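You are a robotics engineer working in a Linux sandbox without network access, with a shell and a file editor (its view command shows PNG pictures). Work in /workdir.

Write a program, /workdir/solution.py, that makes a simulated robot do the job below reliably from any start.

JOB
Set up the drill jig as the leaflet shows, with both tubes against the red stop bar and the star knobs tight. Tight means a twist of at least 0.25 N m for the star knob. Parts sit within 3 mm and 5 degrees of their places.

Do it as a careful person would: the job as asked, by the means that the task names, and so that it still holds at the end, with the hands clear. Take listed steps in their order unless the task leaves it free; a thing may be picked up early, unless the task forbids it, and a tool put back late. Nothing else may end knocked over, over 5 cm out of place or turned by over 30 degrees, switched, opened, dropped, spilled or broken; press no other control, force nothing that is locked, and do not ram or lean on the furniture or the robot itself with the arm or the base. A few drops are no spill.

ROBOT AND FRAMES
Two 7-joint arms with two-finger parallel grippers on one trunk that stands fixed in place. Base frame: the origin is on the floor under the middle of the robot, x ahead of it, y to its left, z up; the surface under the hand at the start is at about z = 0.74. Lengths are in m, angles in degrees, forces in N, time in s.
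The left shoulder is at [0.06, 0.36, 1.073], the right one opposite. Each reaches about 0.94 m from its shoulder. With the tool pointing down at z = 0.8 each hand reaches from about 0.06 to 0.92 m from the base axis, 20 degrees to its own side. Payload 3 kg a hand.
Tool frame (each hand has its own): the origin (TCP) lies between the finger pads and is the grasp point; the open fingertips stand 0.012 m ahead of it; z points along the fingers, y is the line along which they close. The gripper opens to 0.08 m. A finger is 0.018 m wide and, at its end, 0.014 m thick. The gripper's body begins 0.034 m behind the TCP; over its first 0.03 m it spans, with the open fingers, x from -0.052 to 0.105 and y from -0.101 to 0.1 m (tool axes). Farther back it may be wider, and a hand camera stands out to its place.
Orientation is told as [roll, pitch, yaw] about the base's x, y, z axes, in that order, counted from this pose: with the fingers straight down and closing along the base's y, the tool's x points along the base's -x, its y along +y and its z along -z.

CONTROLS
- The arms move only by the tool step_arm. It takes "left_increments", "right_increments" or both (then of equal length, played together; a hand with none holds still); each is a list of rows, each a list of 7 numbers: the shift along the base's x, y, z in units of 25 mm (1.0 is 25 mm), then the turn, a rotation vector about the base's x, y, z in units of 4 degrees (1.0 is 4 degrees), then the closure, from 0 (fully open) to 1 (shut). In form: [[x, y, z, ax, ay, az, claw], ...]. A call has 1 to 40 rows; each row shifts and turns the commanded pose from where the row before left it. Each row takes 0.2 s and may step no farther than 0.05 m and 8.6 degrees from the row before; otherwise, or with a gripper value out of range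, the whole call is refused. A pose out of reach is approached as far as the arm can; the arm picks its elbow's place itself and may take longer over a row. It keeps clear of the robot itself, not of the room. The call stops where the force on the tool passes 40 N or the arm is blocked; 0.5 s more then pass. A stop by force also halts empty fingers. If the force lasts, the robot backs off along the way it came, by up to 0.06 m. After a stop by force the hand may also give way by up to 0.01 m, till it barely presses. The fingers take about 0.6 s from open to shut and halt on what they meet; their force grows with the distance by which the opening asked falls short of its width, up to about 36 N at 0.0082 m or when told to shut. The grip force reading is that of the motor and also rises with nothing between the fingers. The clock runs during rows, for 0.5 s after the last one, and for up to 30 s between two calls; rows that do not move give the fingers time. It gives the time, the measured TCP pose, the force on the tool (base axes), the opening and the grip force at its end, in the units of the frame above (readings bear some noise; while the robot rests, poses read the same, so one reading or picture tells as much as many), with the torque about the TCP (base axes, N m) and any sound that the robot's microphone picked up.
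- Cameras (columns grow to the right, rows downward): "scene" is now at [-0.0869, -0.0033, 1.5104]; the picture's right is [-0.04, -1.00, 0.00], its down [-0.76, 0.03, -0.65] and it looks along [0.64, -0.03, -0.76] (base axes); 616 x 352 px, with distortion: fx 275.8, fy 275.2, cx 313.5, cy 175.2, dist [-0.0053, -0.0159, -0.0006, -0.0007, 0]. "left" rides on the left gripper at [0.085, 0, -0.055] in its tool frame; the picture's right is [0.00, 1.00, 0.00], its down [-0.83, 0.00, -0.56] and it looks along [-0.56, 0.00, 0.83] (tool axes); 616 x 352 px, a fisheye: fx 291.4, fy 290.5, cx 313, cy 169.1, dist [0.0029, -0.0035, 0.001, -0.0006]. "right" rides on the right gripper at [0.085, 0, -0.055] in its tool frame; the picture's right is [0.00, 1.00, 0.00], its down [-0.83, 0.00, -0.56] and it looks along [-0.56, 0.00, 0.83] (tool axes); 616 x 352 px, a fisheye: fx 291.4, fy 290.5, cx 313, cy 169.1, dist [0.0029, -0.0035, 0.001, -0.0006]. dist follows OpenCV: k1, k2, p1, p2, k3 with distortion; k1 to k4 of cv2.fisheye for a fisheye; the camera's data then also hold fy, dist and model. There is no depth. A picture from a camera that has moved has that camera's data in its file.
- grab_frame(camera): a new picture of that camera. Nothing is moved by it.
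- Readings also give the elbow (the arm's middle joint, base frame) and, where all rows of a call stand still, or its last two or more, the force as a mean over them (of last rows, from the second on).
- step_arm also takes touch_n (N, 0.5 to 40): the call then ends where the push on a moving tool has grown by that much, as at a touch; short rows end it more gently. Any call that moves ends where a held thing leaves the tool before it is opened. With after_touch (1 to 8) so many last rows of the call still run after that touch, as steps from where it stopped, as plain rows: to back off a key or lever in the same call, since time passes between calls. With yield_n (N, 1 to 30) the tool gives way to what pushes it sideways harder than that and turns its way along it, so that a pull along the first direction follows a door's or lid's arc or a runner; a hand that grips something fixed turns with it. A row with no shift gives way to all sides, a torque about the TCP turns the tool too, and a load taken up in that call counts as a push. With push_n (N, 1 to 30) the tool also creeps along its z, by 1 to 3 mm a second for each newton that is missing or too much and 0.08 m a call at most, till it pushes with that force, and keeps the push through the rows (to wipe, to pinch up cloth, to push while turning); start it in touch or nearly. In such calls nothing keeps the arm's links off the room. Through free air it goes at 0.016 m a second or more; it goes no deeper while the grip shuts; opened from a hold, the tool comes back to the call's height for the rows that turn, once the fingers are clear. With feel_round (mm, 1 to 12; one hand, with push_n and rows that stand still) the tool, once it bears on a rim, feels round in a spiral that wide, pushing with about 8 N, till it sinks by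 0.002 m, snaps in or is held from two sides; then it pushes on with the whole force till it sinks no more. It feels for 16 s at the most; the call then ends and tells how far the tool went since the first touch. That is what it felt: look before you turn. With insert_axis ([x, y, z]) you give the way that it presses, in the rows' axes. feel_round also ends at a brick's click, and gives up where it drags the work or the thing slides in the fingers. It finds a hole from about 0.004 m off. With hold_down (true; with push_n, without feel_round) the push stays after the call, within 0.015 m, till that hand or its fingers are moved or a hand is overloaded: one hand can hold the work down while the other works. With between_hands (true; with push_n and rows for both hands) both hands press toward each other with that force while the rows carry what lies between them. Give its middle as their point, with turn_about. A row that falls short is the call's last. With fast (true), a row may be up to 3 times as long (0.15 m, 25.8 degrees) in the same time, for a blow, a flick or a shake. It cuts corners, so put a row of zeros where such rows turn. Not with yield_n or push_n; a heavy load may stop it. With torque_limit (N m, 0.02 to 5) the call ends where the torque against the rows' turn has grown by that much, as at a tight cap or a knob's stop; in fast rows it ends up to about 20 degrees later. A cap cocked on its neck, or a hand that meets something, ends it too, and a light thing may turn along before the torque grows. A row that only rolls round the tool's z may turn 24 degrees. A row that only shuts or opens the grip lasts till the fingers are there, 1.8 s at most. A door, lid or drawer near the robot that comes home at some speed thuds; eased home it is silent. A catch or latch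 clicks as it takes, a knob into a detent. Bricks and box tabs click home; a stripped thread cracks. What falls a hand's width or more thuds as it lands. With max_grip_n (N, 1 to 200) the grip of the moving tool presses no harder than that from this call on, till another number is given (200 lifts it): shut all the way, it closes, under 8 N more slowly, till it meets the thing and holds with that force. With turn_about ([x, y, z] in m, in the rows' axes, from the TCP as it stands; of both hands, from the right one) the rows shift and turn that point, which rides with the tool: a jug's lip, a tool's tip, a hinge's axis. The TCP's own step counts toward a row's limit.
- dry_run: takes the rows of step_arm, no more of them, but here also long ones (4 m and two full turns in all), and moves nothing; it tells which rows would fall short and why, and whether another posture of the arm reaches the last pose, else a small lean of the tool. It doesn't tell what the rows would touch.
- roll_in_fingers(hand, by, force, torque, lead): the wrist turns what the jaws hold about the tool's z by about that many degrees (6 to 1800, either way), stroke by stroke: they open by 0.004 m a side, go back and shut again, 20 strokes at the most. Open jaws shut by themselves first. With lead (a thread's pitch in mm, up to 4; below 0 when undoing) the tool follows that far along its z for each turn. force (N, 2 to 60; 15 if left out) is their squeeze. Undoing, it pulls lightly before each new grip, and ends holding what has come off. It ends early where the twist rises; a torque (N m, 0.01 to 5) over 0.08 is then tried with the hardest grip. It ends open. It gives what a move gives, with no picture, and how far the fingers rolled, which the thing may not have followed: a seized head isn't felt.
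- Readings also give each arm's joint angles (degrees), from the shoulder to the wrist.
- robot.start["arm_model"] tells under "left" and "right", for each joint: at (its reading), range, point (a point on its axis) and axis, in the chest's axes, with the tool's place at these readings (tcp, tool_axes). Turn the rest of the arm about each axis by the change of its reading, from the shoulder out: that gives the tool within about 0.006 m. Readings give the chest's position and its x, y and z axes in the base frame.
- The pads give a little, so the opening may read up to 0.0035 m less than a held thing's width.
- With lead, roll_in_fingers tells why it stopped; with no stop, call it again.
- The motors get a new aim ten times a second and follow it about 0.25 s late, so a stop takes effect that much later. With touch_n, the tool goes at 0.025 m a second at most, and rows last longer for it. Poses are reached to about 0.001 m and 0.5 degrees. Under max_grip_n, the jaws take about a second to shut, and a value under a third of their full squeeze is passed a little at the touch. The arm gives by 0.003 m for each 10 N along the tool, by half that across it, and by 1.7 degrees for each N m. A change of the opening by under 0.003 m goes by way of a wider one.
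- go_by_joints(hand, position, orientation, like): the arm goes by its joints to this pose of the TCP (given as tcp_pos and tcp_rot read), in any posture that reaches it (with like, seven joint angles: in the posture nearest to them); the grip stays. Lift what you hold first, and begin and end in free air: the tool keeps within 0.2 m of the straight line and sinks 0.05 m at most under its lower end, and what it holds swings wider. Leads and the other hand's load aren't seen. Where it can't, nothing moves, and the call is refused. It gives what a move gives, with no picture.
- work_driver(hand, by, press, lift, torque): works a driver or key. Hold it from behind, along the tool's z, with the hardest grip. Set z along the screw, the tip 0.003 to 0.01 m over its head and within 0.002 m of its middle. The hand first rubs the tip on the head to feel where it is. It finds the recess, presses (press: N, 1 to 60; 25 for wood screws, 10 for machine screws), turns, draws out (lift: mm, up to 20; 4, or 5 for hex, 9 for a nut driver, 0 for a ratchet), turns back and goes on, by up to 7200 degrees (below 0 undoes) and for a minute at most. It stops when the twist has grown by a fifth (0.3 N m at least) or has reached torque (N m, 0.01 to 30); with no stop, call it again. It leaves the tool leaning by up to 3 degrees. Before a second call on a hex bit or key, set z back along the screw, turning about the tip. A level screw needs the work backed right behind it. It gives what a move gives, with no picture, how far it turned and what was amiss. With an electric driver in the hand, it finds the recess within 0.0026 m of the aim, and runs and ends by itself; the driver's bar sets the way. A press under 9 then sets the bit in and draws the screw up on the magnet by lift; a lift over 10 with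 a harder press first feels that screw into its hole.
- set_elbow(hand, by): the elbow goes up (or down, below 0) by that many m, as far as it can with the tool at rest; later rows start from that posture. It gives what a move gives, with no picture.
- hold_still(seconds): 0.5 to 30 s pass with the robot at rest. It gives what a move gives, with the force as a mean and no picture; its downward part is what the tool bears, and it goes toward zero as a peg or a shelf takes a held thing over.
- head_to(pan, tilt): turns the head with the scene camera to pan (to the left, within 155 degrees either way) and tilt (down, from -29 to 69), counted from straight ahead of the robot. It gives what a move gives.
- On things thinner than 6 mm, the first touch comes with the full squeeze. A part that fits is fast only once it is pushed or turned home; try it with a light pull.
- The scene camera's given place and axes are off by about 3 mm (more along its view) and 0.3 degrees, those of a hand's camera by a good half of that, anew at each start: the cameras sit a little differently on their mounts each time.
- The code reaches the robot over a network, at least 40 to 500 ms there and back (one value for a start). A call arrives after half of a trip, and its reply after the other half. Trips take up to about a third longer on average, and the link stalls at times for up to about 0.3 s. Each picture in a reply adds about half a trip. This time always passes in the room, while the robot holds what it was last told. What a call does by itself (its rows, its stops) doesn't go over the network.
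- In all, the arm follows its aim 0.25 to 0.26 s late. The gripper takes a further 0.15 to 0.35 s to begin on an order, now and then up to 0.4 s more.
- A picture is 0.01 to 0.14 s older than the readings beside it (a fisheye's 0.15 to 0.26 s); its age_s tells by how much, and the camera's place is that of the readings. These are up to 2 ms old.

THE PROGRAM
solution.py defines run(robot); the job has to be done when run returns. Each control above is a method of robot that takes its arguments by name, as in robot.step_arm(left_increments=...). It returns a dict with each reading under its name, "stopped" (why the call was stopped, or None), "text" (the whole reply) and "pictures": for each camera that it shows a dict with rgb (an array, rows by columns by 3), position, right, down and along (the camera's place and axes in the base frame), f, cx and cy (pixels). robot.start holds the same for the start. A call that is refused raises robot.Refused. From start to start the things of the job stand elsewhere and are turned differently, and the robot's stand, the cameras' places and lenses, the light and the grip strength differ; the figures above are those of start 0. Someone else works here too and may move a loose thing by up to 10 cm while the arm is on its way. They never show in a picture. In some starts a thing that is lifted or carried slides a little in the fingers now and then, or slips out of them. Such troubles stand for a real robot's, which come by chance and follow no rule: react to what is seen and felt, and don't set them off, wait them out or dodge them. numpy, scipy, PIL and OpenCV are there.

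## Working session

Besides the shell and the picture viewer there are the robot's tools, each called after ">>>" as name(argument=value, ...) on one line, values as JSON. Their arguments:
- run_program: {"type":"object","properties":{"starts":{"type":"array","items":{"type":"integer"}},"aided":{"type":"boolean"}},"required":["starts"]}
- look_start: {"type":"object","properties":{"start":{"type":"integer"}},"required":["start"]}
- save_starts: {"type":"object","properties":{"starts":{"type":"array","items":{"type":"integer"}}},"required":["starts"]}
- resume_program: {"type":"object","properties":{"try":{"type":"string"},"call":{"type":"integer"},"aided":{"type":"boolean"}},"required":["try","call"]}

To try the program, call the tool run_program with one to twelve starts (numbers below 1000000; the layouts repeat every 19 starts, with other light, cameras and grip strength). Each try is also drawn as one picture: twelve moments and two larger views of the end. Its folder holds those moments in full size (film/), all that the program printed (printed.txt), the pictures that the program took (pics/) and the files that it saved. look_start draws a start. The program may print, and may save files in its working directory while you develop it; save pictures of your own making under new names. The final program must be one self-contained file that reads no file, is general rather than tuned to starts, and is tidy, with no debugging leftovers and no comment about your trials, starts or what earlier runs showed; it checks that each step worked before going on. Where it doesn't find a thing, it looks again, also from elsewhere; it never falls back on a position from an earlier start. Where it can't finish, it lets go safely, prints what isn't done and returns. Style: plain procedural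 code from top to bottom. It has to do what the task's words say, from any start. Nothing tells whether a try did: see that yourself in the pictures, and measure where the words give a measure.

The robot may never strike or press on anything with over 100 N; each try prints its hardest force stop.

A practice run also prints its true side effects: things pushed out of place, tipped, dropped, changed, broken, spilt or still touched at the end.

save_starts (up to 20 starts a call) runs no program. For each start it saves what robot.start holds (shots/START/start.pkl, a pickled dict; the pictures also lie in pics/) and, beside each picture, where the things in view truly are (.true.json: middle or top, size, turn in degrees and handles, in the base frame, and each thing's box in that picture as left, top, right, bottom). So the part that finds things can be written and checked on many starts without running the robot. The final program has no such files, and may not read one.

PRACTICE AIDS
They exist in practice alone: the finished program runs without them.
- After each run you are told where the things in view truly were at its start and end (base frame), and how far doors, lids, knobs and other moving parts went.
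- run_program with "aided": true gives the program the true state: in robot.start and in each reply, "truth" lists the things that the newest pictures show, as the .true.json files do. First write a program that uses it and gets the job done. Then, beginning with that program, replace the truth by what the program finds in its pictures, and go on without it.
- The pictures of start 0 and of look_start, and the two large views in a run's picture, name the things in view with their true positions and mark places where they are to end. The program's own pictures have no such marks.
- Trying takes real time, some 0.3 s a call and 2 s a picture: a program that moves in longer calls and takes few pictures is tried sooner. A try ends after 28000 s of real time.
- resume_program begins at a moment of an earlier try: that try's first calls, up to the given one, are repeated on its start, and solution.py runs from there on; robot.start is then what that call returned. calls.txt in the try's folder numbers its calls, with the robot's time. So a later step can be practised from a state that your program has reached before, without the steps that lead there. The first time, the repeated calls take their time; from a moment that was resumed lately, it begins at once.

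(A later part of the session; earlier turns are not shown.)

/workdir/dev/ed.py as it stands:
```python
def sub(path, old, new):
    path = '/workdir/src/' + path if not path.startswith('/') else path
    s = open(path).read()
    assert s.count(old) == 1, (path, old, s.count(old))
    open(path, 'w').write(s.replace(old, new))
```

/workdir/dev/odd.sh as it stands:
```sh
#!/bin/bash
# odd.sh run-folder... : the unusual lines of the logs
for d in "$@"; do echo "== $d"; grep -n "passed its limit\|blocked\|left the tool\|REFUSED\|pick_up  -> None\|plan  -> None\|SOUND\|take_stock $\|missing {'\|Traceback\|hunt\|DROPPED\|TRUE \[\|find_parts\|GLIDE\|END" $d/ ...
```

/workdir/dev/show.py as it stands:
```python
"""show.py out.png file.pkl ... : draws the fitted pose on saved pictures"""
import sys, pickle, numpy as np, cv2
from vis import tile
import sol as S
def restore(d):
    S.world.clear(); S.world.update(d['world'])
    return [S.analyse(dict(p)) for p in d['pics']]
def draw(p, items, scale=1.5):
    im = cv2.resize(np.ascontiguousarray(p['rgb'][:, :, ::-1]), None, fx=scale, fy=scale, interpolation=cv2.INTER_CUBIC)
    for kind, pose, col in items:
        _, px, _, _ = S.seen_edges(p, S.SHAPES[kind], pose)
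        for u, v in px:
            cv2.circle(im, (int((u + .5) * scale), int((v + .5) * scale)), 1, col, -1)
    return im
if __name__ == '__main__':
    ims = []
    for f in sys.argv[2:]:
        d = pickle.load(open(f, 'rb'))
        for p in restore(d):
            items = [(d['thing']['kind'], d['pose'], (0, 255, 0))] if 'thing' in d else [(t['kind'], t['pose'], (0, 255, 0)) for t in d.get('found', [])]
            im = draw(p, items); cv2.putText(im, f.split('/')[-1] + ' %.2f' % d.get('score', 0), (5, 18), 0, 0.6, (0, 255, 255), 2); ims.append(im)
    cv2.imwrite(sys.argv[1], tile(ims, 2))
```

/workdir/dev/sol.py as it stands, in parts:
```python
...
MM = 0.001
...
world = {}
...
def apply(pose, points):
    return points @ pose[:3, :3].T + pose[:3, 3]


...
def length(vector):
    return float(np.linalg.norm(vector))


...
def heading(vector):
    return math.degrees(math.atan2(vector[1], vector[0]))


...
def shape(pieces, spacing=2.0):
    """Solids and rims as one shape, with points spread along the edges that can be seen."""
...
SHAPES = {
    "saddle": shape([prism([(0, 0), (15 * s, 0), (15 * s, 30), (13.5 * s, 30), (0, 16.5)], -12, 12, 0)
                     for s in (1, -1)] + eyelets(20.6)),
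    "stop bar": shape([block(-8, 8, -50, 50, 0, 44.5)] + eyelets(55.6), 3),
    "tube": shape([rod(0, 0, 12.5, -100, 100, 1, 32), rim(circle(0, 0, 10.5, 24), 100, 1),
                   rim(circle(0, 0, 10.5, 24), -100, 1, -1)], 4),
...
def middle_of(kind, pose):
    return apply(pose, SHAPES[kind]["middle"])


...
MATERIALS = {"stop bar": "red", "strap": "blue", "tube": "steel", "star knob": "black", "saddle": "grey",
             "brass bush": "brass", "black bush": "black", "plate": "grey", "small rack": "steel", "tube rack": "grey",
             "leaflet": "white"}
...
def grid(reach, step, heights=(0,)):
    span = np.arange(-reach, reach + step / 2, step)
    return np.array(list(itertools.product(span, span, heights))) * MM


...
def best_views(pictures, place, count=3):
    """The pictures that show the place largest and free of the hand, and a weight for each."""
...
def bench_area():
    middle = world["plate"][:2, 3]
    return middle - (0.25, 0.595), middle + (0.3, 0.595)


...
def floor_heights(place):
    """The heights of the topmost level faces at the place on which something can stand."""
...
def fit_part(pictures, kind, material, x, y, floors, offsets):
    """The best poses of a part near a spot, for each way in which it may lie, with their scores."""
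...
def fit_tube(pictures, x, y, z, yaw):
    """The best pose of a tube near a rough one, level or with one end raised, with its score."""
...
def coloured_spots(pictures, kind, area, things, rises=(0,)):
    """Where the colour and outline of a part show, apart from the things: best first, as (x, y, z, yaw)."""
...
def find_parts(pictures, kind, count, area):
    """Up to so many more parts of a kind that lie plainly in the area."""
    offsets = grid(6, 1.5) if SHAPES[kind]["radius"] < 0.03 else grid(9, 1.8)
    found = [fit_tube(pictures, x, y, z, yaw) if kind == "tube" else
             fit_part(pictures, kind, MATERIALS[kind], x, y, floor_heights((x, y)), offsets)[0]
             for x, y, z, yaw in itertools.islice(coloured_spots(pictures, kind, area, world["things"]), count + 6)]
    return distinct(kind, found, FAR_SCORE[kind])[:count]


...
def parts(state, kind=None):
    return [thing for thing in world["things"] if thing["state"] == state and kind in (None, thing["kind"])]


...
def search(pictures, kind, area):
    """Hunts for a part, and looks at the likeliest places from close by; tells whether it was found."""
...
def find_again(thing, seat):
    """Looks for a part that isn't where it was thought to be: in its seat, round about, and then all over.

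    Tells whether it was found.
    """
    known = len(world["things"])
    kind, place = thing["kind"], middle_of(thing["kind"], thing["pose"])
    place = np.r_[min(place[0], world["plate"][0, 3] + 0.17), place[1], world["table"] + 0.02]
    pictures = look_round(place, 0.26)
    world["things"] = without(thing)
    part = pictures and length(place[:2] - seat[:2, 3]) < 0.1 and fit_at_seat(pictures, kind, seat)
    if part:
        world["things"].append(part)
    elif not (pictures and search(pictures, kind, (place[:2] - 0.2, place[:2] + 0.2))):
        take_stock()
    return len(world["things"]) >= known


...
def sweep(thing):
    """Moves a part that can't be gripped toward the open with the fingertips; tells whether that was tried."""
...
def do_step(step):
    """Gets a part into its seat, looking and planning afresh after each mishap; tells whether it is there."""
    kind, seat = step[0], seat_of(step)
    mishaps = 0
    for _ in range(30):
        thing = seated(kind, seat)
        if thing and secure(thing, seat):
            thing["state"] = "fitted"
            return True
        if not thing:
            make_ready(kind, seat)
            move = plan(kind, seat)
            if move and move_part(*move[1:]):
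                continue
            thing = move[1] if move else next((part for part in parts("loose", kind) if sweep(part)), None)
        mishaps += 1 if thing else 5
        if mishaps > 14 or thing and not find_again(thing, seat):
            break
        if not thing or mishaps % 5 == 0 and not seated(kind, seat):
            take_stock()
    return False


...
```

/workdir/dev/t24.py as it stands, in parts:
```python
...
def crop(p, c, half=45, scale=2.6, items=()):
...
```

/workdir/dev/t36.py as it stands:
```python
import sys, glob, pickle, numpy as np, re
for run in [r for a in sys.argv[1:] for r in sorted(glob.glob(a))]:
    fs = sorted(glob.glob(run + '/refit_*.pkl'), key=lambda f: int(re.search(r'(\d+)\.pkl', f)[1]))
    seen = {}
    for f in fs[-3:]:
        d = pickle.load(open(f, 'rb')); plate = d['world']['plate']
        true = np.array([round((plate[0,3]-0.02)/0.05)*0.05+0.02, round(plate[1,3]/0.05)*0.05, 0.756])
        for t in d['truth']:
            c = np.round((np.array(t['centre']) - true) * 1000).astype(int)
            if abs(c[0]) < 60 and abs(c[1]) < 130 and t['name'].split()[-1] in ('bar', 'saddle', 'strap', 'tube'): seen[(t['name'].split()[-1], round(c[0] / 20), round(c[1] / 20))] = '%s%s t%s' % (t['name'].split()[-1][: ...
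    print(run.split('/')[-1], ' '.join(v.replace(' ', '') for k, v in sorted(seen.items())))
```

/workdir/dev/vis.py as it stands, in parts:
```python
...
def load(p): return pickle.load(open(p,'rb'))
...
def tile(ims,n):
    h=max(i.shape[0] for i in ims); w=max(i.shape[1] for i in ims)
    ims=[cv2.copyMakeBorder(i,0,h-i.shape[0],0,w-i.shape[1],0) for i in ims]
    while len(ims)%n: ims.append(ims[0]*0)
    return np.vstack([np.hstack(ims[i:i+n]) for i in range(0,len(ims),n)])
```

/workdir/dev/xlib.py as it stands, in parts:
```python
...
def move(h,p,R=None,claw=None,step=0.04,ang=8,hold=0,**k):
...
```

```bash
cd /workdir; W=165 N=26 dev/odd.sh runs/027_* | sed 's/step_arm {} //; s/F\[.*STOP stopped in row/../' | cut -c1-150; cd dev; python3 t36.py '../runs/027_*' | cut -c1-60
```

```text
== runs/027_start82
8:[49 96s] take_stock 
255:    [473 893s] LP[-68.1, -54.0, 93.3][0, 10, -114] .. 13 (left hand): the held thing left the tool 
261:  [488 918s] hunt brass bush TRUE [-108, -33, -5] tilt 180 | 0.64/0.5/179
262:  [500 949s] hunt close brass bush TRUE [-108, -33, -5] tilt 180 | 0.75/0.8/179
272:    [521 1003s] RP[-114.1, -417.2, 57.5][0, 21, -26] .. 20 (right hand): the held thing left the tool 
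277:  [536 1026s] hunt brass bush TRUE [-164, -352, -7] tilt 90 | 0.48/0.8/89
278:  [548 1052s] hunt close brass bush TRUE [-164, -352, -7] tilt 90 | 0.60/0.6/89
344:    [658 1268s] LP[-137.8, -116.8, 64.7][0, 0, -131] .. 7 (left hand): the held thing left the tool 
349:  [673 1293s] hunt star knob TRUE [-168, -125, -2] tilt 67 | 0.63/1.4/68L
350:  [685 1325s] hunt close star knob TRUE [-168, -125, -2] tilt 67 | 0.64/1.9/68L
430:[830 1972s] END
== runs/027_start83
8:[49 103s] take_stock 
9: [92 168s] hunt star knob TRUE [-106, -366, 7] tilt 0 | 0.66/0.7/0  0.18/863.9/60L
10: [105 221s] hunt close star knob TRUE [-106, -366, 7] tilt 0 | 0.67/1.0/0
11: [105 221s] hunt brass bush TRUE [-59, -445, -5] tilt 0 | 0.58/350.6/0  0.46/0.7/0
12: [117 266s] hunt close brass bush TRUE [-59, -445, -5] tilt 0 | 0.60/350.4/0
13: [117 266s] hunt brass bush TRUE [-59, -445, -5] tilt 0 | 0.46/0.7/0
14: [129 303s] hunt close brass bush TRUE [-59, -445, -5] tilt 0 | 0.68/0.8/0
132: [304 672s] plan  -> None cpu20
139:  [327 745s] hunt tube TRUE [21, -300, 14] tilt 0 | 0.11/479.2/14
140:  [339 778s] hunt close tube TRUE [21, -300, 14] tilt 0 | 
141:  [339 778s] take_stock 
142:   [382 841s] hunt tube TRUE [21, -300, 14] tilt 0 | 0.25/21.4/5
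143:   [391 888s] hunt close tube TRUE [21, -300, 14] tilt 0 | 
144:   [391 888s] hunt star knob TRUE [-106, -366, 7] tilt 0 | 0.70/117.3/0  0.65/0.6/0  0.30/217.6/78L
145:   [402 936s] hunt close star knob TRUE [-106, -366, 7] tilt 0 | 0.72/117.3/0
146:   [402 936s] hunt star knob TRUE [-106, -366, 7] tilt 0 | 0.65/0.6/0  0.30/217.6/78L  0.28/910.1/47L
147:   [414 985s] hunt close star knob TRUE [-106, -366, 7] tilt 0 | 0.67/0.9/0
148:   [414 985s] hunt brass bush TRUE [-59, -445, -5] tilt 0 | 0.57/350.4/0  0.50/0.6/0
149:   [426 1023s] hunt close brass bush TRUE [-59, -445, -5] tilt 0 | 0.62/350.4/0
150:   [426 1023s] hunt brass bush TRUE [-59, -445, -5] tilt 0 | 0.50/0.6/0
151:   [438 1057s] hunt close brass bush TRUE [-59, -445, -5] tilt 0 | 0.63/0.8/0
152:   [481 1122s] hunt tube TRUE [21, -300, 14] tilt 0 | 0.61/1.1/0  0.44/323.0/5  0.25/20.8/2
153:   [492 1172s] hunt close tube TRUE [21, -300, 14] tilt 0 | 0.57/0.4/28
154:   [492 1172s] hunt star knob TRUE [-121, -250, 7] tilt 0 | 0.70/1.0/0  0.11/151.4/179
155:   [503 1220s] hunt close star knob TRUE [-121, -250, 7] tilt 0 | 0.71/0.8/0
156:   [503 1220s] hunt brass bush TRUE [-59, -445, -5] tilt 0 | 0.48/0.6/0  0.22/350.1/158L
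== runs/027_start84
8:[49 117s] take_stock 
50:  [129 298s] pick_up  -> None 
53:  [141 323s] hunt saddle TRUE [-108, 422, -1] tilt 0 | 0.83/0.4/0  0.34/220.9/53L  0.30/153.9/51L
54:  [153 363s] hunt close saddle TRUE [-108, 422, -1] tilt 0 | 0.89/0.4/0
341:[659 1882s] END
== runs/027_start85
8:[49 108s] take_stock 
325:[595 1566s] END
== runs/027_start86
8:[49 106s] take_stock 
32:  [95 210s] pick_up  -> None 
35:  [107 232s] hunt saddle TRUE [139, 302, -1] tilt 0 | 0.90/0.3/0  0.54/203.4/143L  0.54/266.8/88L
36:  [119 288s] hunt close saddle TRUE [139, 302, -1] tilt 0 | 0.93/0.1/0
336:[679 1724s] END
== runs/027_start98
8:[49 112s] take_stock 
32:  [97 226s] pick_up  -> None 
35:  [109 250s] hunt saddle TRUE [-71, 464, -1] tilt 0 | 0.88/0.5/0  0.25/196.4/140L
36:  [121 290s] hunt close saddle TRUE [-71, 464, -1] tilt 0 | 0.91/0.3/0
305:    [581 1302s] LP[-97.3, -258.1, 64.4][0, 0, -41] .. 14 (left hand): the held thing left the tool 
310:  [596 1332s] hunt star knob TRUE [-129, -296, 7] tilt 0 | 0.88/0.5/0  0.12/208.4/73L
311:  [608 1368s] hunt close star knob TRUE [-129, -296, 7] tilt 0 | 0.79/1.0/0
385:    [751 1874s] RP[108.1, -110.2, 64.7][0, 0, -30] .. 20 (right hand): the held thing left the tool 
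390:  [766 1903s] hunt star knob TRUE [149, -148, 2] tilt 0 | 0.99/0.7/0  0.14/246.3/67
391:  [778 1948s] hunt close star knob TRUE [149, -148, 2] tilt 0 | 0.94/0.7/0
414:[819 2225s] END
027_start82 bar[0,109,23]t2 sad[-34,-80,15]t sad[-34,80,15]t
027_start83 bar[0,109,23]t2 bar[0,110,23]t3 sad[-34,-80,15]t
027_start84 bar[0,109,23]t0 sad[-34,-80,15]t sad[-34,80,15]t
027_start85 bar[0,109,23]t1 sad[-34,-80,15]t sad[-34,81,15]t
027_start86 bar[0,109,23]t1 sad[-34,-80,15]t sad[-34,80,15]t
027_start98 bar[0,109,23]t1 sad[-34,-80,15]t sad[-34,80,15]t
```

```bash
cd /workdir && sed -n '15,32p;112,139p;156,200p' runs/027_start83/log.txt | grep -v "dry_run\|TRUE in hand" | cut -c1-230 | sed 's/ t: .*//'
```

```text
[129 303s] take_stock  -> None cpu123
[129 303s]     stop bar:looseP[657.1, 294.9, 740.0][0, 0, 170]
[129 303s]     strap:looseP[398.8, 100.0, 740.0][0, 0, 55]
[129 303s]     strap:looseP[479.1, 537.3, 740.0][0, 0, 132]
[129 303s]     tube:looseP[744.2, -278.4, 756.6][1, 0, 77]
[129 303s]     tube:looseP[781.9, 183.8, 762.6][-1, 0, 4]
[129 303s]     star knob:looseP[449.2, -200.0, 745.0][0, 0, 31]
[129 303s]     saddle:looseP[694.6, 113.5, 740.0][0, 0, 24]
[129 303s]     saddle:looseP[576.6, 339.0, 740.0][0, 0, 26]
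[129 303s]     saddle:looseP[462.5, 430.8, 740.0][0, 0, 133]
[129 303s]     saddle:looseP[429.0, 264.6, 740.0][0, 0, 150]
[129 303s]     black bush:looseP[366.3, -156.3, 740.0][0, 0, 0]
[129 303s]     black bush:looseP[433.3, 14.7, 740.0][0, 0, 0]
[129 303s]     star knob:looseP[463.4, -315.2, 745.0][0, 0, 3]
[129 303s]     brass bush:looseP[434.6, -52.8, 740.0][0, 0, 1]
[129 303s]     brass bush:looseP[510.0, -394.4, 740.0][0, 0, 0]
[129 303s] missing {}
[129 303s] fetch_out_early 
  [275 617s] pick_up  -> P[0.2, 0.0, 4.1][-180, 0, -90] 
   [278 625s] carry  -> True 
   [281 629s] step_arm {'touch_n': 3} RP[34.5, -4.5, 40.6][0, 0, 90] F[-0.3, 0.4, -2.8] op24.3 g24 STOP stopped in row 5 (right hand): touch 
  [281 629s] put_in_place  -> True 
  [285 634s] refit tube 1 moved [0.5 1.  0. ] [-0.  -0.   0.2] score 0.82 P[604.4, 52.2, 790.2][0, 0, 0]
 [285 634s] move_part  -> True 
  [294 658s] step_arm {'touch_n': 5} LP[34.8, -126.3, 39.0][0, 0, -90] F[0.1, 0.1, 0.2] op0.0 g19  
  [296 662s] step_arm {'touch_n': 10} LP[33.9, -110.6, 38.7][0, 0, -90] F[0.7, -1.2, -0.1] op0.0 g18  
  [297 663s] step_arm {'touch_n': 10} LP[33.1, -109.1, 38.6][0, 0, -90] F[-0.4, -1.9, 0.7] op0.0 g19  
  [298 664s] step_arm {'touch_n': 10} LP[33.6, -108.1, 38.8][0, 0, -90] F[-1.3, -1.3, 0.1] op0.0 g19  
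  [299 665s] step_arm {'touch_n': 10} LP[33.6, -108.0, 38.8][0, 0, -90] F[-2.5, -2.9, 1.2] op0.0 g19  
  [300 666s] step_arm {'touch_n': 10} LP[33.6, -108.0, 38.8][0, 0, -90] F[-2.7, -3.4, 2.2] op0.0 g19  
  [301 668s] step_arm {'touch_n': 10} LP[33.6, -108.0, 38.8][0, 0, -90] F[-3.0, -2.7, 2.7] op0.0 g19  
  [302 669s] step_arm {'touch_n': 10} LP[33.6, -107.9, 38.8][0, 0, -90] F[-1.2, -6.5, 1.0] op0.0 g19  
  [303 670s] step_arm {'touch_n': 10} LP[33.7, -107.2, 39.2][0, 0, -90] F[-0.7, -5.3, -0.5] op0.0 g19  
 [304 672s] push_to_bar  -> True 
[304 672s] do_step  -> True cpu4
[304 672s] do_step ((tube, -34, 1, 34.2, 0))
 [304 672s] plan  -> None cpu20
  [304 672s] way_to_sweep  -> ({left c2.5 w0/0 P[782.2, 186.7, 796.3][0, 35, 180]}, 0.007, [-0.052, -0.03, 0.0]) 
  [309 705s] step_arm {'touch_n': 5} LP[212.0, 134.5, 40.2][0, 35, -180] F[0.3, -0.2, -0.5] op0.0 g19  
  [312 708s] step_arm {'touch_n': 4} LP[212.0, 137.3, 29.8][0, 35, -180] F[0.0, -0.1, 1.3] op0.0 g19  
  [313 713s] step_arm {'touch_n': 12} LP[158.3, 106.7, 29.4][0, 35, -180] F[-0.3, 0.9, 1.3] op0.0 g19  
 [314 714s] sweep  -> True 
 [314 714s] find_again (tube:looseP[728.2, 153.3, 762.2][-1, 0, 4], P[535.9, 51.3, 790.2][0, 0, 0])
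  [327 745s] hunt tube TRUE [21, -300, 14] tilt 0 | 0.11/479.2/14
   [503 1220s] hunt brass bush TRUE [-59, -445, -5] tilt 0 | 0.48/0.6/0  0.22/350.1/158L
   [515 1257s] hunt close brass bush TRUE [-59, -445, -5] tilt 0 | 0.66/0.8/0
   [515 1257s] hunt brass bush TRUE [-135, -103, -5] tilt 0 | 0.22/1.0/158L
   [527 1296s] hunt close brass bush TRUE [-135, -103, -5] tilt 0 | 0.63/0.8/0
  [527 1296s] take_stock  -> None cpu232
  [527 1296s]     strap:looseP[399.0, 99.9, 740.0][0, 0, 55]
  [527 1296s]     strap:looseP[479.2, 537.1, 740.0][0, 0, 132]
  [527 1296s]     star knob:looseP[463.1, -315.6, 745.0][0, 0, 2]
  [527 1296s]     black bush:looseP[366.6, -155.8, 740.0][0, 0, 0]
  [527 1296s]     black bush:looseP[433.7, 14.8, 740.0][0, 0, 1]
  [527 1296s]     tube:looseP[590.2, -249.8, 770.3][0, -29, 0]
  [527 1296s]     star knob:looseP[449.1, -199.4, 745.0][0, 0, 29]
  [527 1296s]     brass bush:looseP[510.1, -394.4, 740.0][0, 0, 0]
  [527 1296s]     brass bush:looseP[434.5, -52.8, 740.0][0, 0, 1]
  [527 1296s] missing {}
 [527 1296s] find_again  -> True cpu242
 [527 1296s] plan  -> (0.00557, tube:looseP[590.2, -249.8, 770.3][0, -29, 0], {right c0.0 w25/45 P[590.2, -249.8, 774.8][0, 0, 90]}, {right c0.0 w25/32 P[535.9, 51.3, 794.7][0, 0, 90]}, True) 
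 [527 1296s] move_part 
   [531 1305s] refit tube 1 moved [ 0.1 -0.4  0. ] [ 0.   0.  -0.1] score 0.69 P[590.3, -250.2, 770.3][0, -29, 0]
   [537 1320s] step_arm {'touch_n': 5} RP[21.1, -299.9, 18.4][0, 0, 90] F[0.1, 0.2, 0.2] op44.7 g0  
  [538 1323s] pick_up  -> P[0.5, 0.0, 4.2][-180, 0, -90] 
   [541 1331s] carry  -> True 
   [544 1335s] step_arm {'touch_n': 3} RP[-33.8, -3.8, 39.4][0, 0, 90] F[0.0, -0.4, -3.1] op24.8 g24 STOP stopped in row 5 (right hand): touch 
  [544 1335s] put_in_place  -> True 
  [548 1339s] refit tube 1 moved [0.4 1.  0. ] [-0. -0.  0.] score 0.83 P[536.3, 52.3, 790.2][0, 0, 0]
 [548 1339s] move_part  -> True 
  [555 1359s] step_arm {'touch_n': 5} LP[-35.1, -126.6, 39.0][0, 0, -90] F[0.5, -0.3, -0.3] op0.0 g17  
  [561 1367s] step_arm {'touch_n': 10} LP[-34.2, -110.7, 38.5][0, 0, -90] F[-0.3, -1.0, 0.1] op0.0 g17  
  [562 1368s] step_arm {'touch_n': 10} LP[-34.5, -108.9, 39.8][0, 0, -90] F[0.4, 0.1, 1.2] op0.0 g17  
  [563 1370s] step_arm {'touch_n': 10} LP[-34.9, -108.2, 39.7][0, 0, -90] F[-0.3, -1.7, -0.8] op0.0 g17  
  [564 1371s] step_arm {'touch_n': 10} LP[-34.5, -107.3, 39.9][0, 0, -90] F[-0.4, -2.9, -0.1] op0.0 g17  
 [565 1372s] push_to_bar  -> True 
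[565 1372s] do_step  -> True cpu265
[565 1372s] do_step ((strap, 0, 42, 42.7, 90))
  [570 1380s] refit stop bar 1 moved [0.1 1.8 0. ] [-0.   0.   0.8] score 0.94 P[570.2, 160.5, 756.0][0, 0, 91]
  [576 1395s] step_arm {'touch_n': 5} LP[-0.0, 108.9, 41.1][0, 0, 0] F[-0.4, 0.5, -0.1] op35.8 g0  
  [584 1407s] refit stop bar 1 moved [0.1 0.4 0. ] [-0.   0.  -0.2] score 1.02 P[570.2, 159.2, 756.0][0, 0, 90]
 [584 1407s] square_up  -> True 
 [584 1407s] plan  -> (0.000473, strap:looseP[399.0, 99.9, 740.0][0, 0, 55], {left c0.0 w26/46 P[399.0, 99.9, 755.0][0, 0, 145]}, {left c0.0 w26/33 P[570.0, 92.3, 813.7][0, 0, 0]}, True) 
 [584 1407s] move_part 
   [588 1417s] refit strap 1 moved [-0.2  0.6  0. ] [0. 0. 0.] score 1.07 P[398.8, 100.5, 740.0][0, 0, 55]
   [593 1431s] step_arm {'touch_n': 5} LP[-170.6, 50.2, -0.8][0, 0, 145] F[0.2, -0.6, 0.5] op46.1 g0  
  [595 1435s] pick_up  -> P[-0.2, 0.0, 15.4][-180, 0, -90] 
```

```bash
cd /workdir/dev && ls ../runs/027_start83/survey*; cat t24.py | head -30; cat > t41.py <<'E'
import sys, pickle, time, numpy as np, cv2
from sol import *
from show import restore
from t24 import crop
from vis import tile
d = pickle.load(open(sys.argv[1], 'rb')); pics = restore(d)
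world['things'] = parts('fixed')
sp = list(itertools.islice(coloured_spots(pics, 'tube', bench_area(), world['things']), 12))
for x, y, z, yaw in sp:
    s, pose = fit_tube(pics, x, y, z, yaw); print(np.round((x, y, z), 3), yaw, '%.2f' % s, np.round(pose[:3, 3], 3))
ims = []
for c in ((0.59, -0.25, 0.77), (0.782, 0.184, 0.76)):
    v = best_views(pics, np.array(c), 3)[0]
    ims += [crop(p, np.array(c), 120, 1.6, []) for p in v]
cv2.imwrite('../my/tube83.png', tile(ims, 3))
E
OMP_NUM_THREADS=1 python3 t41.py $(ls ../runs/027_start83/survey*.pkl | head -1)
```

```text
../runs/027_start83/survey_092.pkl
../runs/027_start83/survey_382.pkl
../runs/027_start83/survey_481.pkl
import sys, pickle, numpy as np, cv2
import sol as S
from show import restore
from t23 import FILES, truth_of
from vis import tile
def crop(p, c, half=45, scale=2.6, items=()):
    u,v=S.project(p,np.array(c))
    M=np.array([[scale,0,-(u-half)*scale],[0,scale,-(v-half)*scale]],float)
    n=int(2*half*scale)
    im=cv2.warpAffine(np.ascontiguousarray(p['rgb'][:,:,::-1]),M,(n,n),flags=cv2.INTER_CUBIC)
    for kind,pose,col in items:
        _,px,_,_=S.seen_edges(p,S.SHAPES[kind],pose)
        for a,b in px: cv2.circle(im,(int((a-u+half)*scale),int((b-v+half)*scale)),1,col,-1)
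    return im
if __name__=='__main__':
    ims=[]
    for i in map(int,sys.argv[2:]):
        d=pickle.load(open(FILES[i],'rb')); pics=restore(d); tr,place=truth_of(d)
        for p in pics:
            im=crop(p,tr['centre'],45 if S.SHAPES[d['kind']]['radius']<0.04 else 75, 2.6 if S.SHAPES[d['kind']]['radius']<0.04 else 1.56); cv2.putText(im,'%d %s'%(i,d['kind']),(3,14),0,0.45,(0,255,255),1); ims.append(im)
    cv2.imwrite(sys.argv[1],tile(ims,6))
[ 0.75  -0.279  0.753] 76 0.82 [ 0.744 -0.278  0.757]
[0.78  0.183 0.768] 4 0.60 [0.782 0.184 0.763]
[ 0.742 -0.279  0.768] 76 0.82 [ 0.744 -0.278  0.757]
[0.782 0.145 0.768] 4 0.53 [0.786 0.146 0.76 ]
[0.784 0.109 0.768] 4 0.47 [0.782 0.123 0.776]
[ 0.792 -0.029  0.768] 4 0.50 [ 0.8   -0.029  0.758]
[0.79  0.021 0.768] 4 0.48 [0.797 0.017 0.757]
[ 0.77  -0.283  0.753] 72 0.59 [ 0.773 -0.284  0.759]
[0.786 0.071 0.768] 4 0.39 [0.791 0.088 0.759]
[0.79  0.001 0.768] 4 0.45 [0.789 0.016 0.772]
[ 0.572 -0.251  0.768] 0 0.52 [ 0.572 -0.251  0.776]
[0.638 0.093 0.753] 0 0.50 [0.636 0.095 0.758]
```

View /workdir/my/tube83.png

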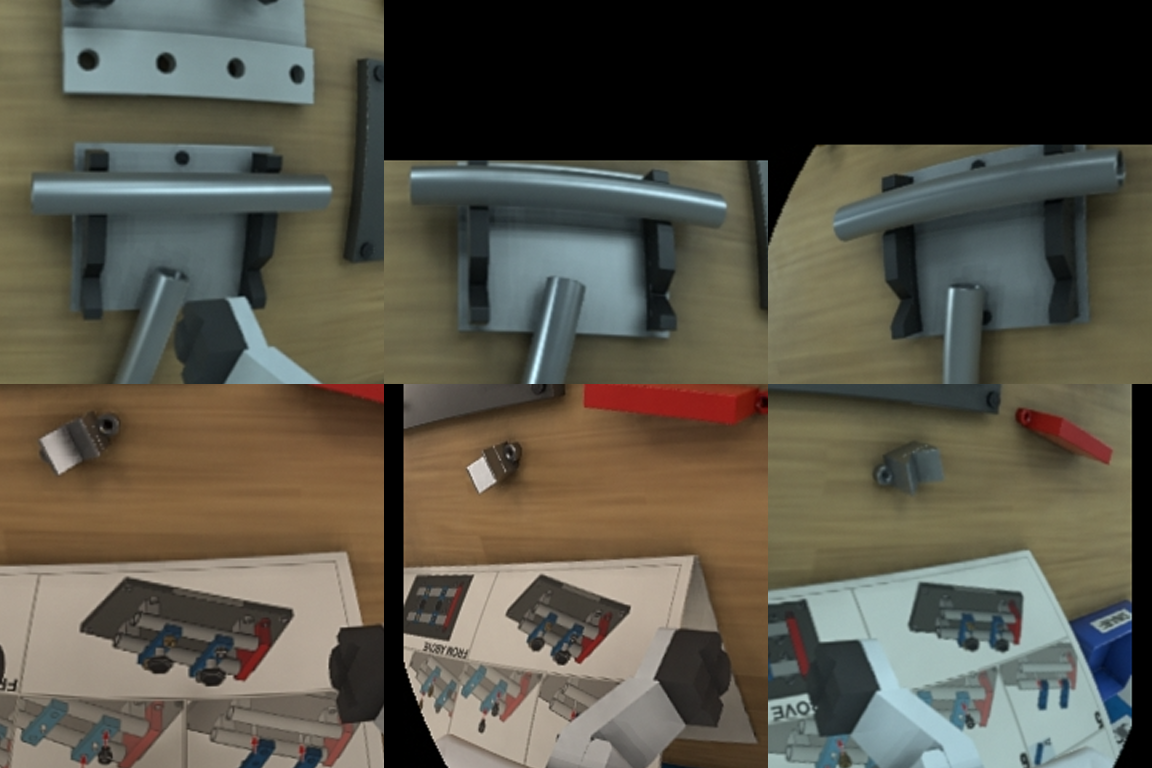

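```bash
cd /workdir && sed -n '95,281p' src/10_geometry.py
```

```text
        edges.append((top[i], top[i] + run[i], wall, axes[2], False))
        edges.append((foot[i], top[i], wall, walls[i - 1], smooth))
    hull = ConvexHull(outline * MM).equations
    return {"edges": edges, "corners": np.vstack([foot, top]),
            "normals": np.vstack([hull[:, :2] @ axes[:2], -axes[2], axes[2]]),
            "offsets": np.r_[-hull[:, 2], -low * MM, high * MM]}


def block(x0, x1, y0, y1, z0, z1):
    return prism([(x0, y0), (x1, y0), (x1, y1), (x0, y1)], z0, z1)


def circle(a, b, radius, sides, lobe=0.0):
    around = np.arange(sides) * 2 * np.pi / sides
    radius = radius + lobe * np.cos(6 * around)
    return np.c_[a + radius * np.cos(around), b + radius * np.sin(around)]


def rod(a, b, radius, low, high, axis=2, sides=24):
    return prism(circle(a, b, radius, sides), low, high, axis, smooth=True)


def rim(outline, level, axis=2, facing=1):
    """A line on a flat face, such as the mouth of a hole."""
    axes = np.roll(np.eye(3), 2 - axis, axis=0)
    points = np.c_[outline, np.full(len(outline), level)] @ axes * MM
    normal = facing * axes[2]
    return {"edges": [(points[i - 1], points[i], normal, normal, False) for i in range(len(points))]}


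def inside(solids, points):
    found = np.zeros(len(points), bool)
    for solid in solids:
        found |= (points @ solid["normals"].T < solid["offsets"]).all(1)
    return found


def hidden(solids, eye, points):
    """Which points the solids hide from the eye."""
    found = np.zeros(len(points), bool)
    ways = unit(eye - points)
    for solid in solids:
        room = solid["offsets"] - 0.2 * MM - points @ solid["normals"].T
        slope = ways @ solid["normals"].T
        slope[np.abs(slope) < 1e-9] = 1e-9
        crossing = room / slope
        found |= np.where(slope < 0, crossing, 0).max(1).clip(0) < np.where(slope > 0, crossing, 9).min(1)
    return found


def shape(pieces, spacing=2.0):
    """Solids and rims as one shape, with points spread along the edges that can be seen."""
    solids = [piece for piece in pieces if "normals" in piece]
    samples = []
    for piece in pieces:
        rows = []
        for start, end, face_a, face_b, smooth in piece["edges"]:
            count = max(1, round(length(end - start) / MM / spacing))
            rows += [np.r_[start + (i + 0.5) / count * (end - start), unit(end - start), face_a, face_b, smooth]
                     for i in range(count)]
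        rows = np.array(rows)
        if "normals" in piece:
            others = [solid for solid in solids if solid is not piece]
            points, a, b = rows[:, :3], rows[:, 6:9], rows[:, 9:12]
            rows = rows[~(inside(others, points + (a - b) * 0.1 * MM) | inside(others, points + (b - a) * 0.1 * MM))]
        samples.append(rows)
    rows = np.vstack(samples)
    corners = np.vstack([solid["corners"] for solid in solids])
    middle = (corners.min(0) + corners.max(0)) / 2
    return {"points": rows[:, :3], "ways": rows[:, 3:6], "face_a": rows[:, 6:9], "face_b": rows[:, 9:12],
            "smooth": rows[:, 12] > 0, "solids": solids, "corners": corners, "middle": middle,
            "radius": np.linalg.norm(corners - middle, axis=1).max()}


def skin(solids, spacing):
    """Points all over the surface of the solids."""
    points = []
    for solid in solids:
        for a, b, c in solid["corners"][ConvexHull(solid["corners"]).simplices]:
            count = math.ceil(max(length(b - a), length(c - a), length(c - b)) / (spacing * MM))
            points += [a + (i * (b - a) + j * (c - a)) / count
                       for i in range(count + 1) for j in range(count + 1 - i)]
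    points = np.array(points)
    corners = np.vstack([solid["corners"] for solid in solids])
    return np.vstack([corners, points[np.unique(np.round(points / (spacing * MM)), axis=0, return_index=True)[1]]])


def eyelets(apart):
    return [piece for y in (-apart, apart) for piece in (rod(0, y, 6.75, 0, 8), rim(circle(0, y, 3.5, 12), 8))]


# A part's z points up as it sits in the jig and its y runs along its length.
BUSH = shape([rod(0, 0, 9.2, 11.5, 23), rod(0, 0, 5.8, 0, 11.5), rim(circle(0, 0, 3, 12), 23)])
SHAPES = {
    "saddle": shape([prism([(0, 0), (15 * s, 0), (15 * s, 30), (13.5 * s, 30), (0, 16.5)], -12, 12, 0)
                     for s in (1, -1)] + eyelets(20.6)),
    "stop bar": shape([block(-8, 8, -50, 50, 0, 44.5)] + eyelets(55.6), 3),
    "tube": shape([rod(0, 0, 12.5, -100, 100, 1, 32), rim(circle(0, 0, 10.5, 24), 100, 1),
                   rim(circle(0, 0, 10.5, 24), -100, 1, -1)], 4),
    "strap": shape([block(-13, 13, -49, 49, 4, 16)]
                   + [prism([(a * s, 0), (b * s, 0), (c * s, 4), (a * s, 4)], -13, 13, 0)
                      for s in (1, -1) for a, b, c in ((49, 44.6, 40.6), (19, 23.4, 27.4))]
                   + [rim(circle(0, y, radius, 16), level, 2, facing) for level, facing in ((16, 1), (4, -1))
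                      for y, radius in ((-34, 6.3), (0, 4.3), (34, 6.3))], 3),
    "black bush": BUSH,
    "brass bush": BUSH,
    "star knob": shape([prism(circle(0, 0, 17.4, 48, -1.15), 25, 34.5, smooth=True),
                        prism(circle(0, 0, 15.6, 48, -1.05), 34.5, 37, smooth=True), rod(0, 0, 7, 0, 25)]),
}


def resting(form, attitude):
    """The pose in which the shape, so turned, lies on the plane z = 0 with its middle over the origin."""
    x, y, _ = apply(attitude, form["middle"])
    return shift(-x, -y, -apply(attitude, form["corners"])[:, 2].min()) @ attitude


def middle_of(kind, pose):
    return apply(pose, SHAPES[kind]["middle"])


def turned(kind, pose, degrees):
    """A part's pose after a turn about the vertical through its middle."""
    middle = middle_of(kind, pose)
    return shift(*middle) @ turn("z", degrees) @ shift(*-middle) @ pose


MATERIALS = {"stop bar": "red", "strap": "blue", "tube": "steel", "star knob": "black", "saddle": "grey",
             "brass bush": "brass", "black bush": "black", "plate": "grey", "small rack": "steel", "tube rack": "grey",
             "leaflet": "white"}
COUNTS = {"stop bar": 1, "strap": 2, "tube": 2, "star knob": 2, "saddle": 4, "brass bush": 2, "black bush": 2}
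ROUND = ("black bush", "brass bush", "star knob")

# The ways in which a part can lie; the first is the way it sits in the jig. Each has the axis and angle
# by which the part is tipped, the turn about the vertical after which it looks the same again, and the
# slant from which it drops into that lie when it is let go.
BUSH_LIES = (("y", 0, 1, 0), ("y", 90, 360, 30), ("y", 180, 1, 0))
LIES = {kind: [(resting(SHAPES[kind], turn(axis, tip)), repeat, slack) for axis, tip, repeat, slack in ways]
        for kind, ways in {
            "saddle": (("y", 0, 180, 30), ("y", 90, 360, 30), ("y", 180, 180, 0)),
            "stop bar": (("y", 0, 180, 0), ("y", 90, 360, 0), ("y", 180, 180, 0), ("x", 108.7, 360, 0)),
            "tube": (("y", 0, 180, 0),),
            "strap": (("y", 0, 180, 15), ("y", 90, 360, 0), ("y", 180, 180, 0), ("x", 90, 360, 0)),
            "black bush": BUSH_LIES, "brass bush": BUSH_LIES,
            "star knob": (("y", 0, 60, 0), ("y", 68, 360, 30), ("y", 180, 60, 0))}.items()}

# The base plate has its origin in the middle of its top face, and its y points to the stop bar.
PLATE_THICKNESS = 16
PLATE = shape([block(-80, 80, -145, 145, -PLATE_THICKNESS, 0)]
              + [rod(0, y, 4, 0, 70, sides=16) for y in (-42, 42)]
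              + [rod(x * s, y, 2.5, 0, 11, sides=10) for s in (1, -1)
                 for x, y in ((13.4, 80), (54.6, 80), (13.4, -80), (54.6, -80), (55.6, 108.5))]
              + [rod(70 * s, 135 * t, 6, 0, 4, sides=12) for s in (1, -1) for t in (1, -1)], 4)
SMALL_RACK = shape([block(-50, 10, -89, 89, 0, 5), block(10, 50, -89, 89, 0, 15)]
                   + [rim(circle(30, y, 6.5, 12), 15) for y in (-75, -25, 25, 75)]
                   + [rod(-31, y, 3, 5, 17, sides=8) for y in (-40, 40)]
                   + [rod(-35, y, 5, 5, 8, sides=12) for y in (-77, 77)], 5)
TUBE_RACK = shape([block(-57, 57, -68.5, 68.5, 0, 4)] + [rod(x, 0, 4.5, 4, 7, sides=12) for x in (-49, 49)]
                  + [prism([(z, s * x) for z, x in profile], y, y + 11, 1) for y in (-65, 54) for s in (1, -1)
                     for profile in ([(4, 53), (27, 53), (27, 44.7), (12.3, 30), (4, 30)],
                                     [(4, 0), (27, 0), (27, 15.3), (12.3, 30), (4, 30)])], 5)
LEAFLET = shape([prism([(0, 0), (0, 3), (262, 143), (0, 180)], -210, 210, 1)], 10)
LEAFLET_FOOT = shape([block(0, 16, -210, 210, 0, 1)], 10)
BINS_BEHIND, BINS_HEIGHT = 0.288, 0.16
SHAPES.update({"plate": PLATE, "small rack": SMALL_RACK, "tube rack": TUBE_RACK, "leaflet": LEAFLET})


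def fingers(opening):
    half = opening / MM / 2
    return [prism([(s * half, 12.3), (s * (half + 14.5), 12.3), (s * (half + 14.5), -4.5), (s * half, -4.5)],
                  -9, 9, 0) for s in (1, -1)] + [
            prism([(s * (half + 4), -4.5), (s * (half + 14.5), 10), (s * (half + 26), -21), (s * (half + 26), -35),
                   (s * (half + 4), -35)], -10.5, 10.5, 0) for s in (1, -1)]


# The gripper's body, the box on its back, the camera and the wrist, in the tool frame.
HAND_BODY = [prism([(-34, -19), (-34, 19), (-100, 32), (-126, 32), (-126, -32), (-100, -32)], -103, 103, 1),
             block(-53, -25, -19, 19, -82, -41),
             prism([(-46, 92), (-65, 106), (-80, 87), (-60, 72)], -15, 15, 1),
             rod(0, 0, 46, -200, -105, sides=12), block(-30, 30, 0, 92, -162, -116)]
FINGERTIP = 0.0123
FINGER_HALF_WIDTH = 0.009
PAD_CENTRE = 0.0045
CAMERA_PLACE = np.array([0.085, 0.0, -0.055])
CAMERA_VIEW = np.array([-0.562, 0.0, 0.827])
```

```bash
cd /workdir/dev && python3 - <<'E'
from ed import sub
sub('10_geometry.py', '''LEAFLET = shape(''', '''RACK_PLACES = {("tube rack", "tube"): ((-30, 0, 30), (30, 0, 30)),
               ("small rack", "star knob"): ((-31, -40, 5), (-31, 40, 5))}
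LEAFLET = shape(''')
sub('35_find.py', '''    found = [fit_tube(pictures, x, y, z, yaw) if kind == "tube" else
             fit_part(pictures, kind, MATERIALS[kind], x, y, floor_heights((x, y)), offsets)[0]
             for x, y, z, yaw in itertools.islice(coloured_spots(pictures, kind, area, world["things"]), count + 6)]
''', '''    spots = list(itertools.islice(coloured_spots(pictures, kind, area, world["things"]), count + 6))
    # A part hardly stands out against its rack, so the racks' places are always tried.
    spots += [(*apply(rack["pose"], np.multiply(place, MM)), heading(rack["pose"][:3, 0]))
              for rack in world["things"] for place in RACK_PLACES.get((rack["kind"], kind), ())]
    found = [fit_tube(pictures, x, y, z, yaw) if kind == "tube" else
             fit_part(pictures, kind, MATERIALS[kind], x, y, floor_heights((x, y)), offsets)[0] for x, y, z, yaw in spots]
''')
sub('40_setup.py', '''    elif not (pictures and search(pictures, kind, (place[:2] - 0.2, place[:2] + 0.2))):
''', '''    elif not (pictures and search(pictures, kind, (place[:2] - 0.2, place[:2] + 0.2))):
        world["misses"].append((kind, middle_of(kind, thing["pose"])))
''')
sub('70_job.py', '''            thing = move[1] if move else next((part for part in parts("loose", kind) if sweep(part)), None)
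''', '''            stuck = (part for part in parts("loose", kind) if not part.get("fallen") or sweep(part))
            thing = move[1] if move else next(stuck, None)
''')
E
cd .. && dev/build.sh dev/trace.py && cd dev && grep -n "def heading" -A3 sol.py && cat > t42.py <<'E'
import sys, glob, pickle, time, numpy as np, cv2
from sol import *
from show import restore
fs = [sorted(glob.glob(r + '/survey_*.pkl'))[0] for r in sorted(glob.glob('../runs/02[467]_*')) if glob.glob(r + '/survey_*.pkl')]
for f in fs[int(sys.argv[1])::2]:
    d = pickle.load(open(f, 'rb')); pics = restore(d); world['things'] = parts('fixed')
    line = f[8:20]
    for rack in parts('fixed'):
        for kind in ('tube', 'star knob'):
            for place in RACK_PLACES.get((rack['kind'], kind), ()):
                x, y, z = apply(rack['pose'], np.multiply(place, MM))
                s, pose = fit_tube(pics, x, y, z, heading(rack['pose'][:3, 0])) if kind == 'tube' else fit_part(pics, kind, MATERIALS[kind], x, y, floor_heights((x, y)), grid(6, 1.5))[0]
                line += '  %s %.2f (%.0f)' % (kind[:4], s, length(pose[:3, 3] - (x, y, z)) * 1000)
    print(line, flush=True)
E
export OMP_NUM_THREADS=1; (python3 t42.py 0 > /tmp/a.txt & python3 t42.py 1 > /tmp/b.txt; wait); sort /tmp/a.txt /tmp/b.txt
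```

```text
76:def heading(vector):
77-    return math.degrees(math.atan2(vector[1], vector[0]))
78-
79-
024_start58/  star 0.01 (12)  star 0.02 (4)  tube 0.82 (3)  tube 0.76 (2)
024_start62/  star 0.02 (10)  star 0.15 (12)  tube 0.79 (3)  tube 0.14 (25)
024_start64/  star 0.03 (10)  star 0.95 (1)  tube 0.75 (1)  tube 0.14 (31)
024_start66/  star 0.21 (12)  star 0.35 (13)  tube 0.79 (2)  tube 0.20 (19)
024_start67/  star 0.02 (10)  star 0.01 (11)  tube 0.79 (2)  tube 0.83 (1)
024_start68/  star 0.05 (11)  star 0.04 (8)  tube 0.11 (26)  tube 0.80 (1)
024_start70/  star 0.02 (38)  star 0.01 (9)  tube 0.80 (2)  tube 0.80 (2)
024_start71/  star 0.12 (13)  star 0.01 (9)  tube 0.75 (2)  tube 0.15 (24)
024_start72/  star 0.01 (11)  star 0.97 (0)  tube 0.77 (3)  tube 0.18 (21)
024_start73/  star 0.02 (11)  star 0.98 (0)  tube 0.79 (2)  tube 0.11 (26)
024_start74/  star 0.02 (20)  star 0.08 (14)  tube 0.80 (3)  tube 0.52 (20)
024_start75/  star 0.01 (11)  star 0.97 (0)  tube 0.81 (3)  tube 0.83 (2)
026_start76/  star 0.02 (10)  star 0.02 (9)  tube 0.81 (2)  tube 0.23 (19)
026_start77/  star 0.02 (9)  star 0.02 (9)  tube 0.82 (3)  tube 0.79 (2)
026_start78/  star 0.02 (6)  star 0.03 (9)  tube 0.78 (1)  tube 0.84 (1)
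026_start79/  star 0.01 (10)  star 0.01 (8)  tube 0.78 (1)  tube 0.83 (2)
026_start80/  star 0.21 (18)  star 0.98 (0)  tube 0.80 (2)  tube 0.27 (19)
026_start81/  star 0.02 (13)  star 0.16 (12)  tube 0.78 (2)  tube 0.16 (23)
027_start82/  star 0.02 (10)  star 0.02 (7)  tube 0.83 (2)  tube 0.80 (1)
027_start83/  star 0.02 (9)  star 0.80 (0)  tube 0.67 (1)  tube 0.12 (28)
027_start84/  star 0.01 (11)  star 0.02 (10)  tube 0.13 (21)  tube 0.81 (1)
027_start85/  star 0.29 (17)  star 0.37 (14)  tube 0.81 (2)  tube 0.20 (21)
027_start86/  star 0.02 (12)  star 0.01 (10)  tube 0.81 (2)  tube 0.84 (2)
027_start98/  star 0.01 (11)  star 0.02 (10)  tube 0.79 (1)  tube 0.81 (1)
```

```bash
cd /workdir/dev && cat > t43.py <<'E'
import sys, glob, pickle, re, numpy as np
from sol import *
rows = []
for f in sorted(glob.glob('../runs/02[67]_*/refit_*.pkl')):
    d = pickle.load(open(f, 'rb')); th = d['thing']
    if th['kind'] != 'stop bar' or th.get('state') != 'fitted': continue
    tr = [t for t in d['truth'] if 'bar' in t['name']]
    if not tr: continue
    c = SHAPES['stop bar']['corners']; stray = apply(d['pose'], c) - apply(th['pose'], c)
    pl = d['world']['plate']
    tubes = [round((t['centre'][1] - pl[1, 3]) * 1000, 1) for t in d['truth'] if 'undrilled' in t['name']][-2:]
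    rows.append((tr[-1]['tilt'], f[8:19], round(np.abs(stray).max() * 1000, 1), round(stray[:, 1].mean() * 1000, 1), round((tr[-1]['centre'][1] - pl[1, 3]) * 1000, 1), tubes))
for r in sorted(rows): print(*r)
E
OMP_NUM_THREADS=1 python3 t43.py
```

```text
0 026_start76 0.4 0.1 108.7 [np.float64(-0.3), np.float64(0.7)]
0 026_start78 0.4 0.0 108.7 [np.float64(0.7), np.float64(0.7)]
0 026_start79 0.7 -0.4 108.7 [np.float64(0.7), np.float64(0.7)]
0 026_start80 0.3 0.2 108.7 [np.float64(0.7), np.float64(0.7)]
0 026_start81 0.4 -0.1 109.0 [np.float64(1.0), np.float64(0.0)]
0 027_start83 0.6 0.4 108.7 [np.float64(0.7), np.float64(0.7)]
0 027_start84 0.6 -0.0 108.9 [np.float64(0.9), np.float64(0.9)]
0 027_start85 0.9 0.8 108.8 [np.float64(-3.2), np.float64(0.8)]
0 027_start86 0.3 0.1 107.8 [np.float64(-0.2), np.float64(-0.2)]
0 027_start98 0.6 -0.2 108.8 [np.float64(0.8), np.float64(0.8)]
0 027_start98 0.8 -0.4 108.8 [np.float64(-0.2), np.float64(-0.2)]
1 026_start76 1.2 0.7 108.7 [np.float64(0.7), np.float64(0.7)]
1 026_start77 1.2 1.2 109.0 [np.float64(1.0), np.float64(1.0)]
1 026_start78 0.8 0.8 108.7 [np.float64(0.7), np.float64(0.7)]
1 026_start80 1.4 1.1 108.7 [np.float64(0.7), np.float64(0.7)]
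1 027_start82 1.4 1.4 109.1 [np.float64(1.1), np.float64(1.1)]
1 027_start85 0.8 0.7 108.8 [np.float64(0.8), np.float64(0.8)]
2 026_start76 0.4 0.0 109.7 [np.float64(0.7), np.float64(1.7)]
2 026_start76 1.6 0.9 108.7 [np.float64(0.7), np.float64(0.7)]
2 026_start76 1.8 1.1 109.7 [np.float64(0.7), np.float64(1.7)]
2 026_start76 2.0 1.1 109.7 [np.float64(-2.3), np.float64(1.7)]
2 026_start77 1.6 1.3 109.0 [np.float64(-3.0), np.float64(1.0)]
2 026_start79 1.3 0.6 108.7 [np.float64(0.7), np.float64(0.7)]
2 026_start81 1.7 0.9 109.0 [np.float64(1.0), np.float64(1.0)]
2 026_start81 1.9 0.9 109.0 [np.float64(-3.0), np.float64(1.0)]
2 027_start82 1.4 1.4 109.1 [np.float64(1.1), np.float64(1.1)]
2 027_start82 1.7 1.4 109.1 [np.float64(-2.9), np.float64(1.1)]
2 027_start83 1.2 1.0 108.7 [np.float64(0.7), np.float64(0.7)]
2 027_start84 1.7 0.9 108.9 [np.float64(-3.1), np.float64(0.9)]
2 027_start84 2.2 1.1 108.9 [np.float64(0.9), np.float64(0.9)]
2 027_start86 0.4 -0.2 109.8 [np.float64(1.8), np.float64(0.8)]
2 027_start86 2.0 1.4 109.8 [np.float64(-2.2), np.float64(0.8)]
2 027_start86 2.1 1.5 109.8 [np.float64(1.8), np.float64(0.8)]
2 027_start98 1.7 0.7 109.8 [np.float64(-4.2), np.float64(1.8)]
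2 027_start98 2.1 0.9 109.8 [np.float64(0.8), np.float64(1.8)]
2 027_start98 2.1 1.0 109.8 [np.float64(1.8), np.float64(0.8)]
3 026_start79 2.2 1.1 109.7 [np.float64(-4.3), np.float64(1.7)]
3 026_start80 3.2 2.1 109.7 [np.float64(-2.3), np.float64(1.7)]
4 027_start83 2.6 1.8 109.7 [np.float64(-3.3), np.float64(1.7)]
5 026_start78 3.9 2.5 109.7 [np.float64(-4.3), np.float64(1.7)]
```

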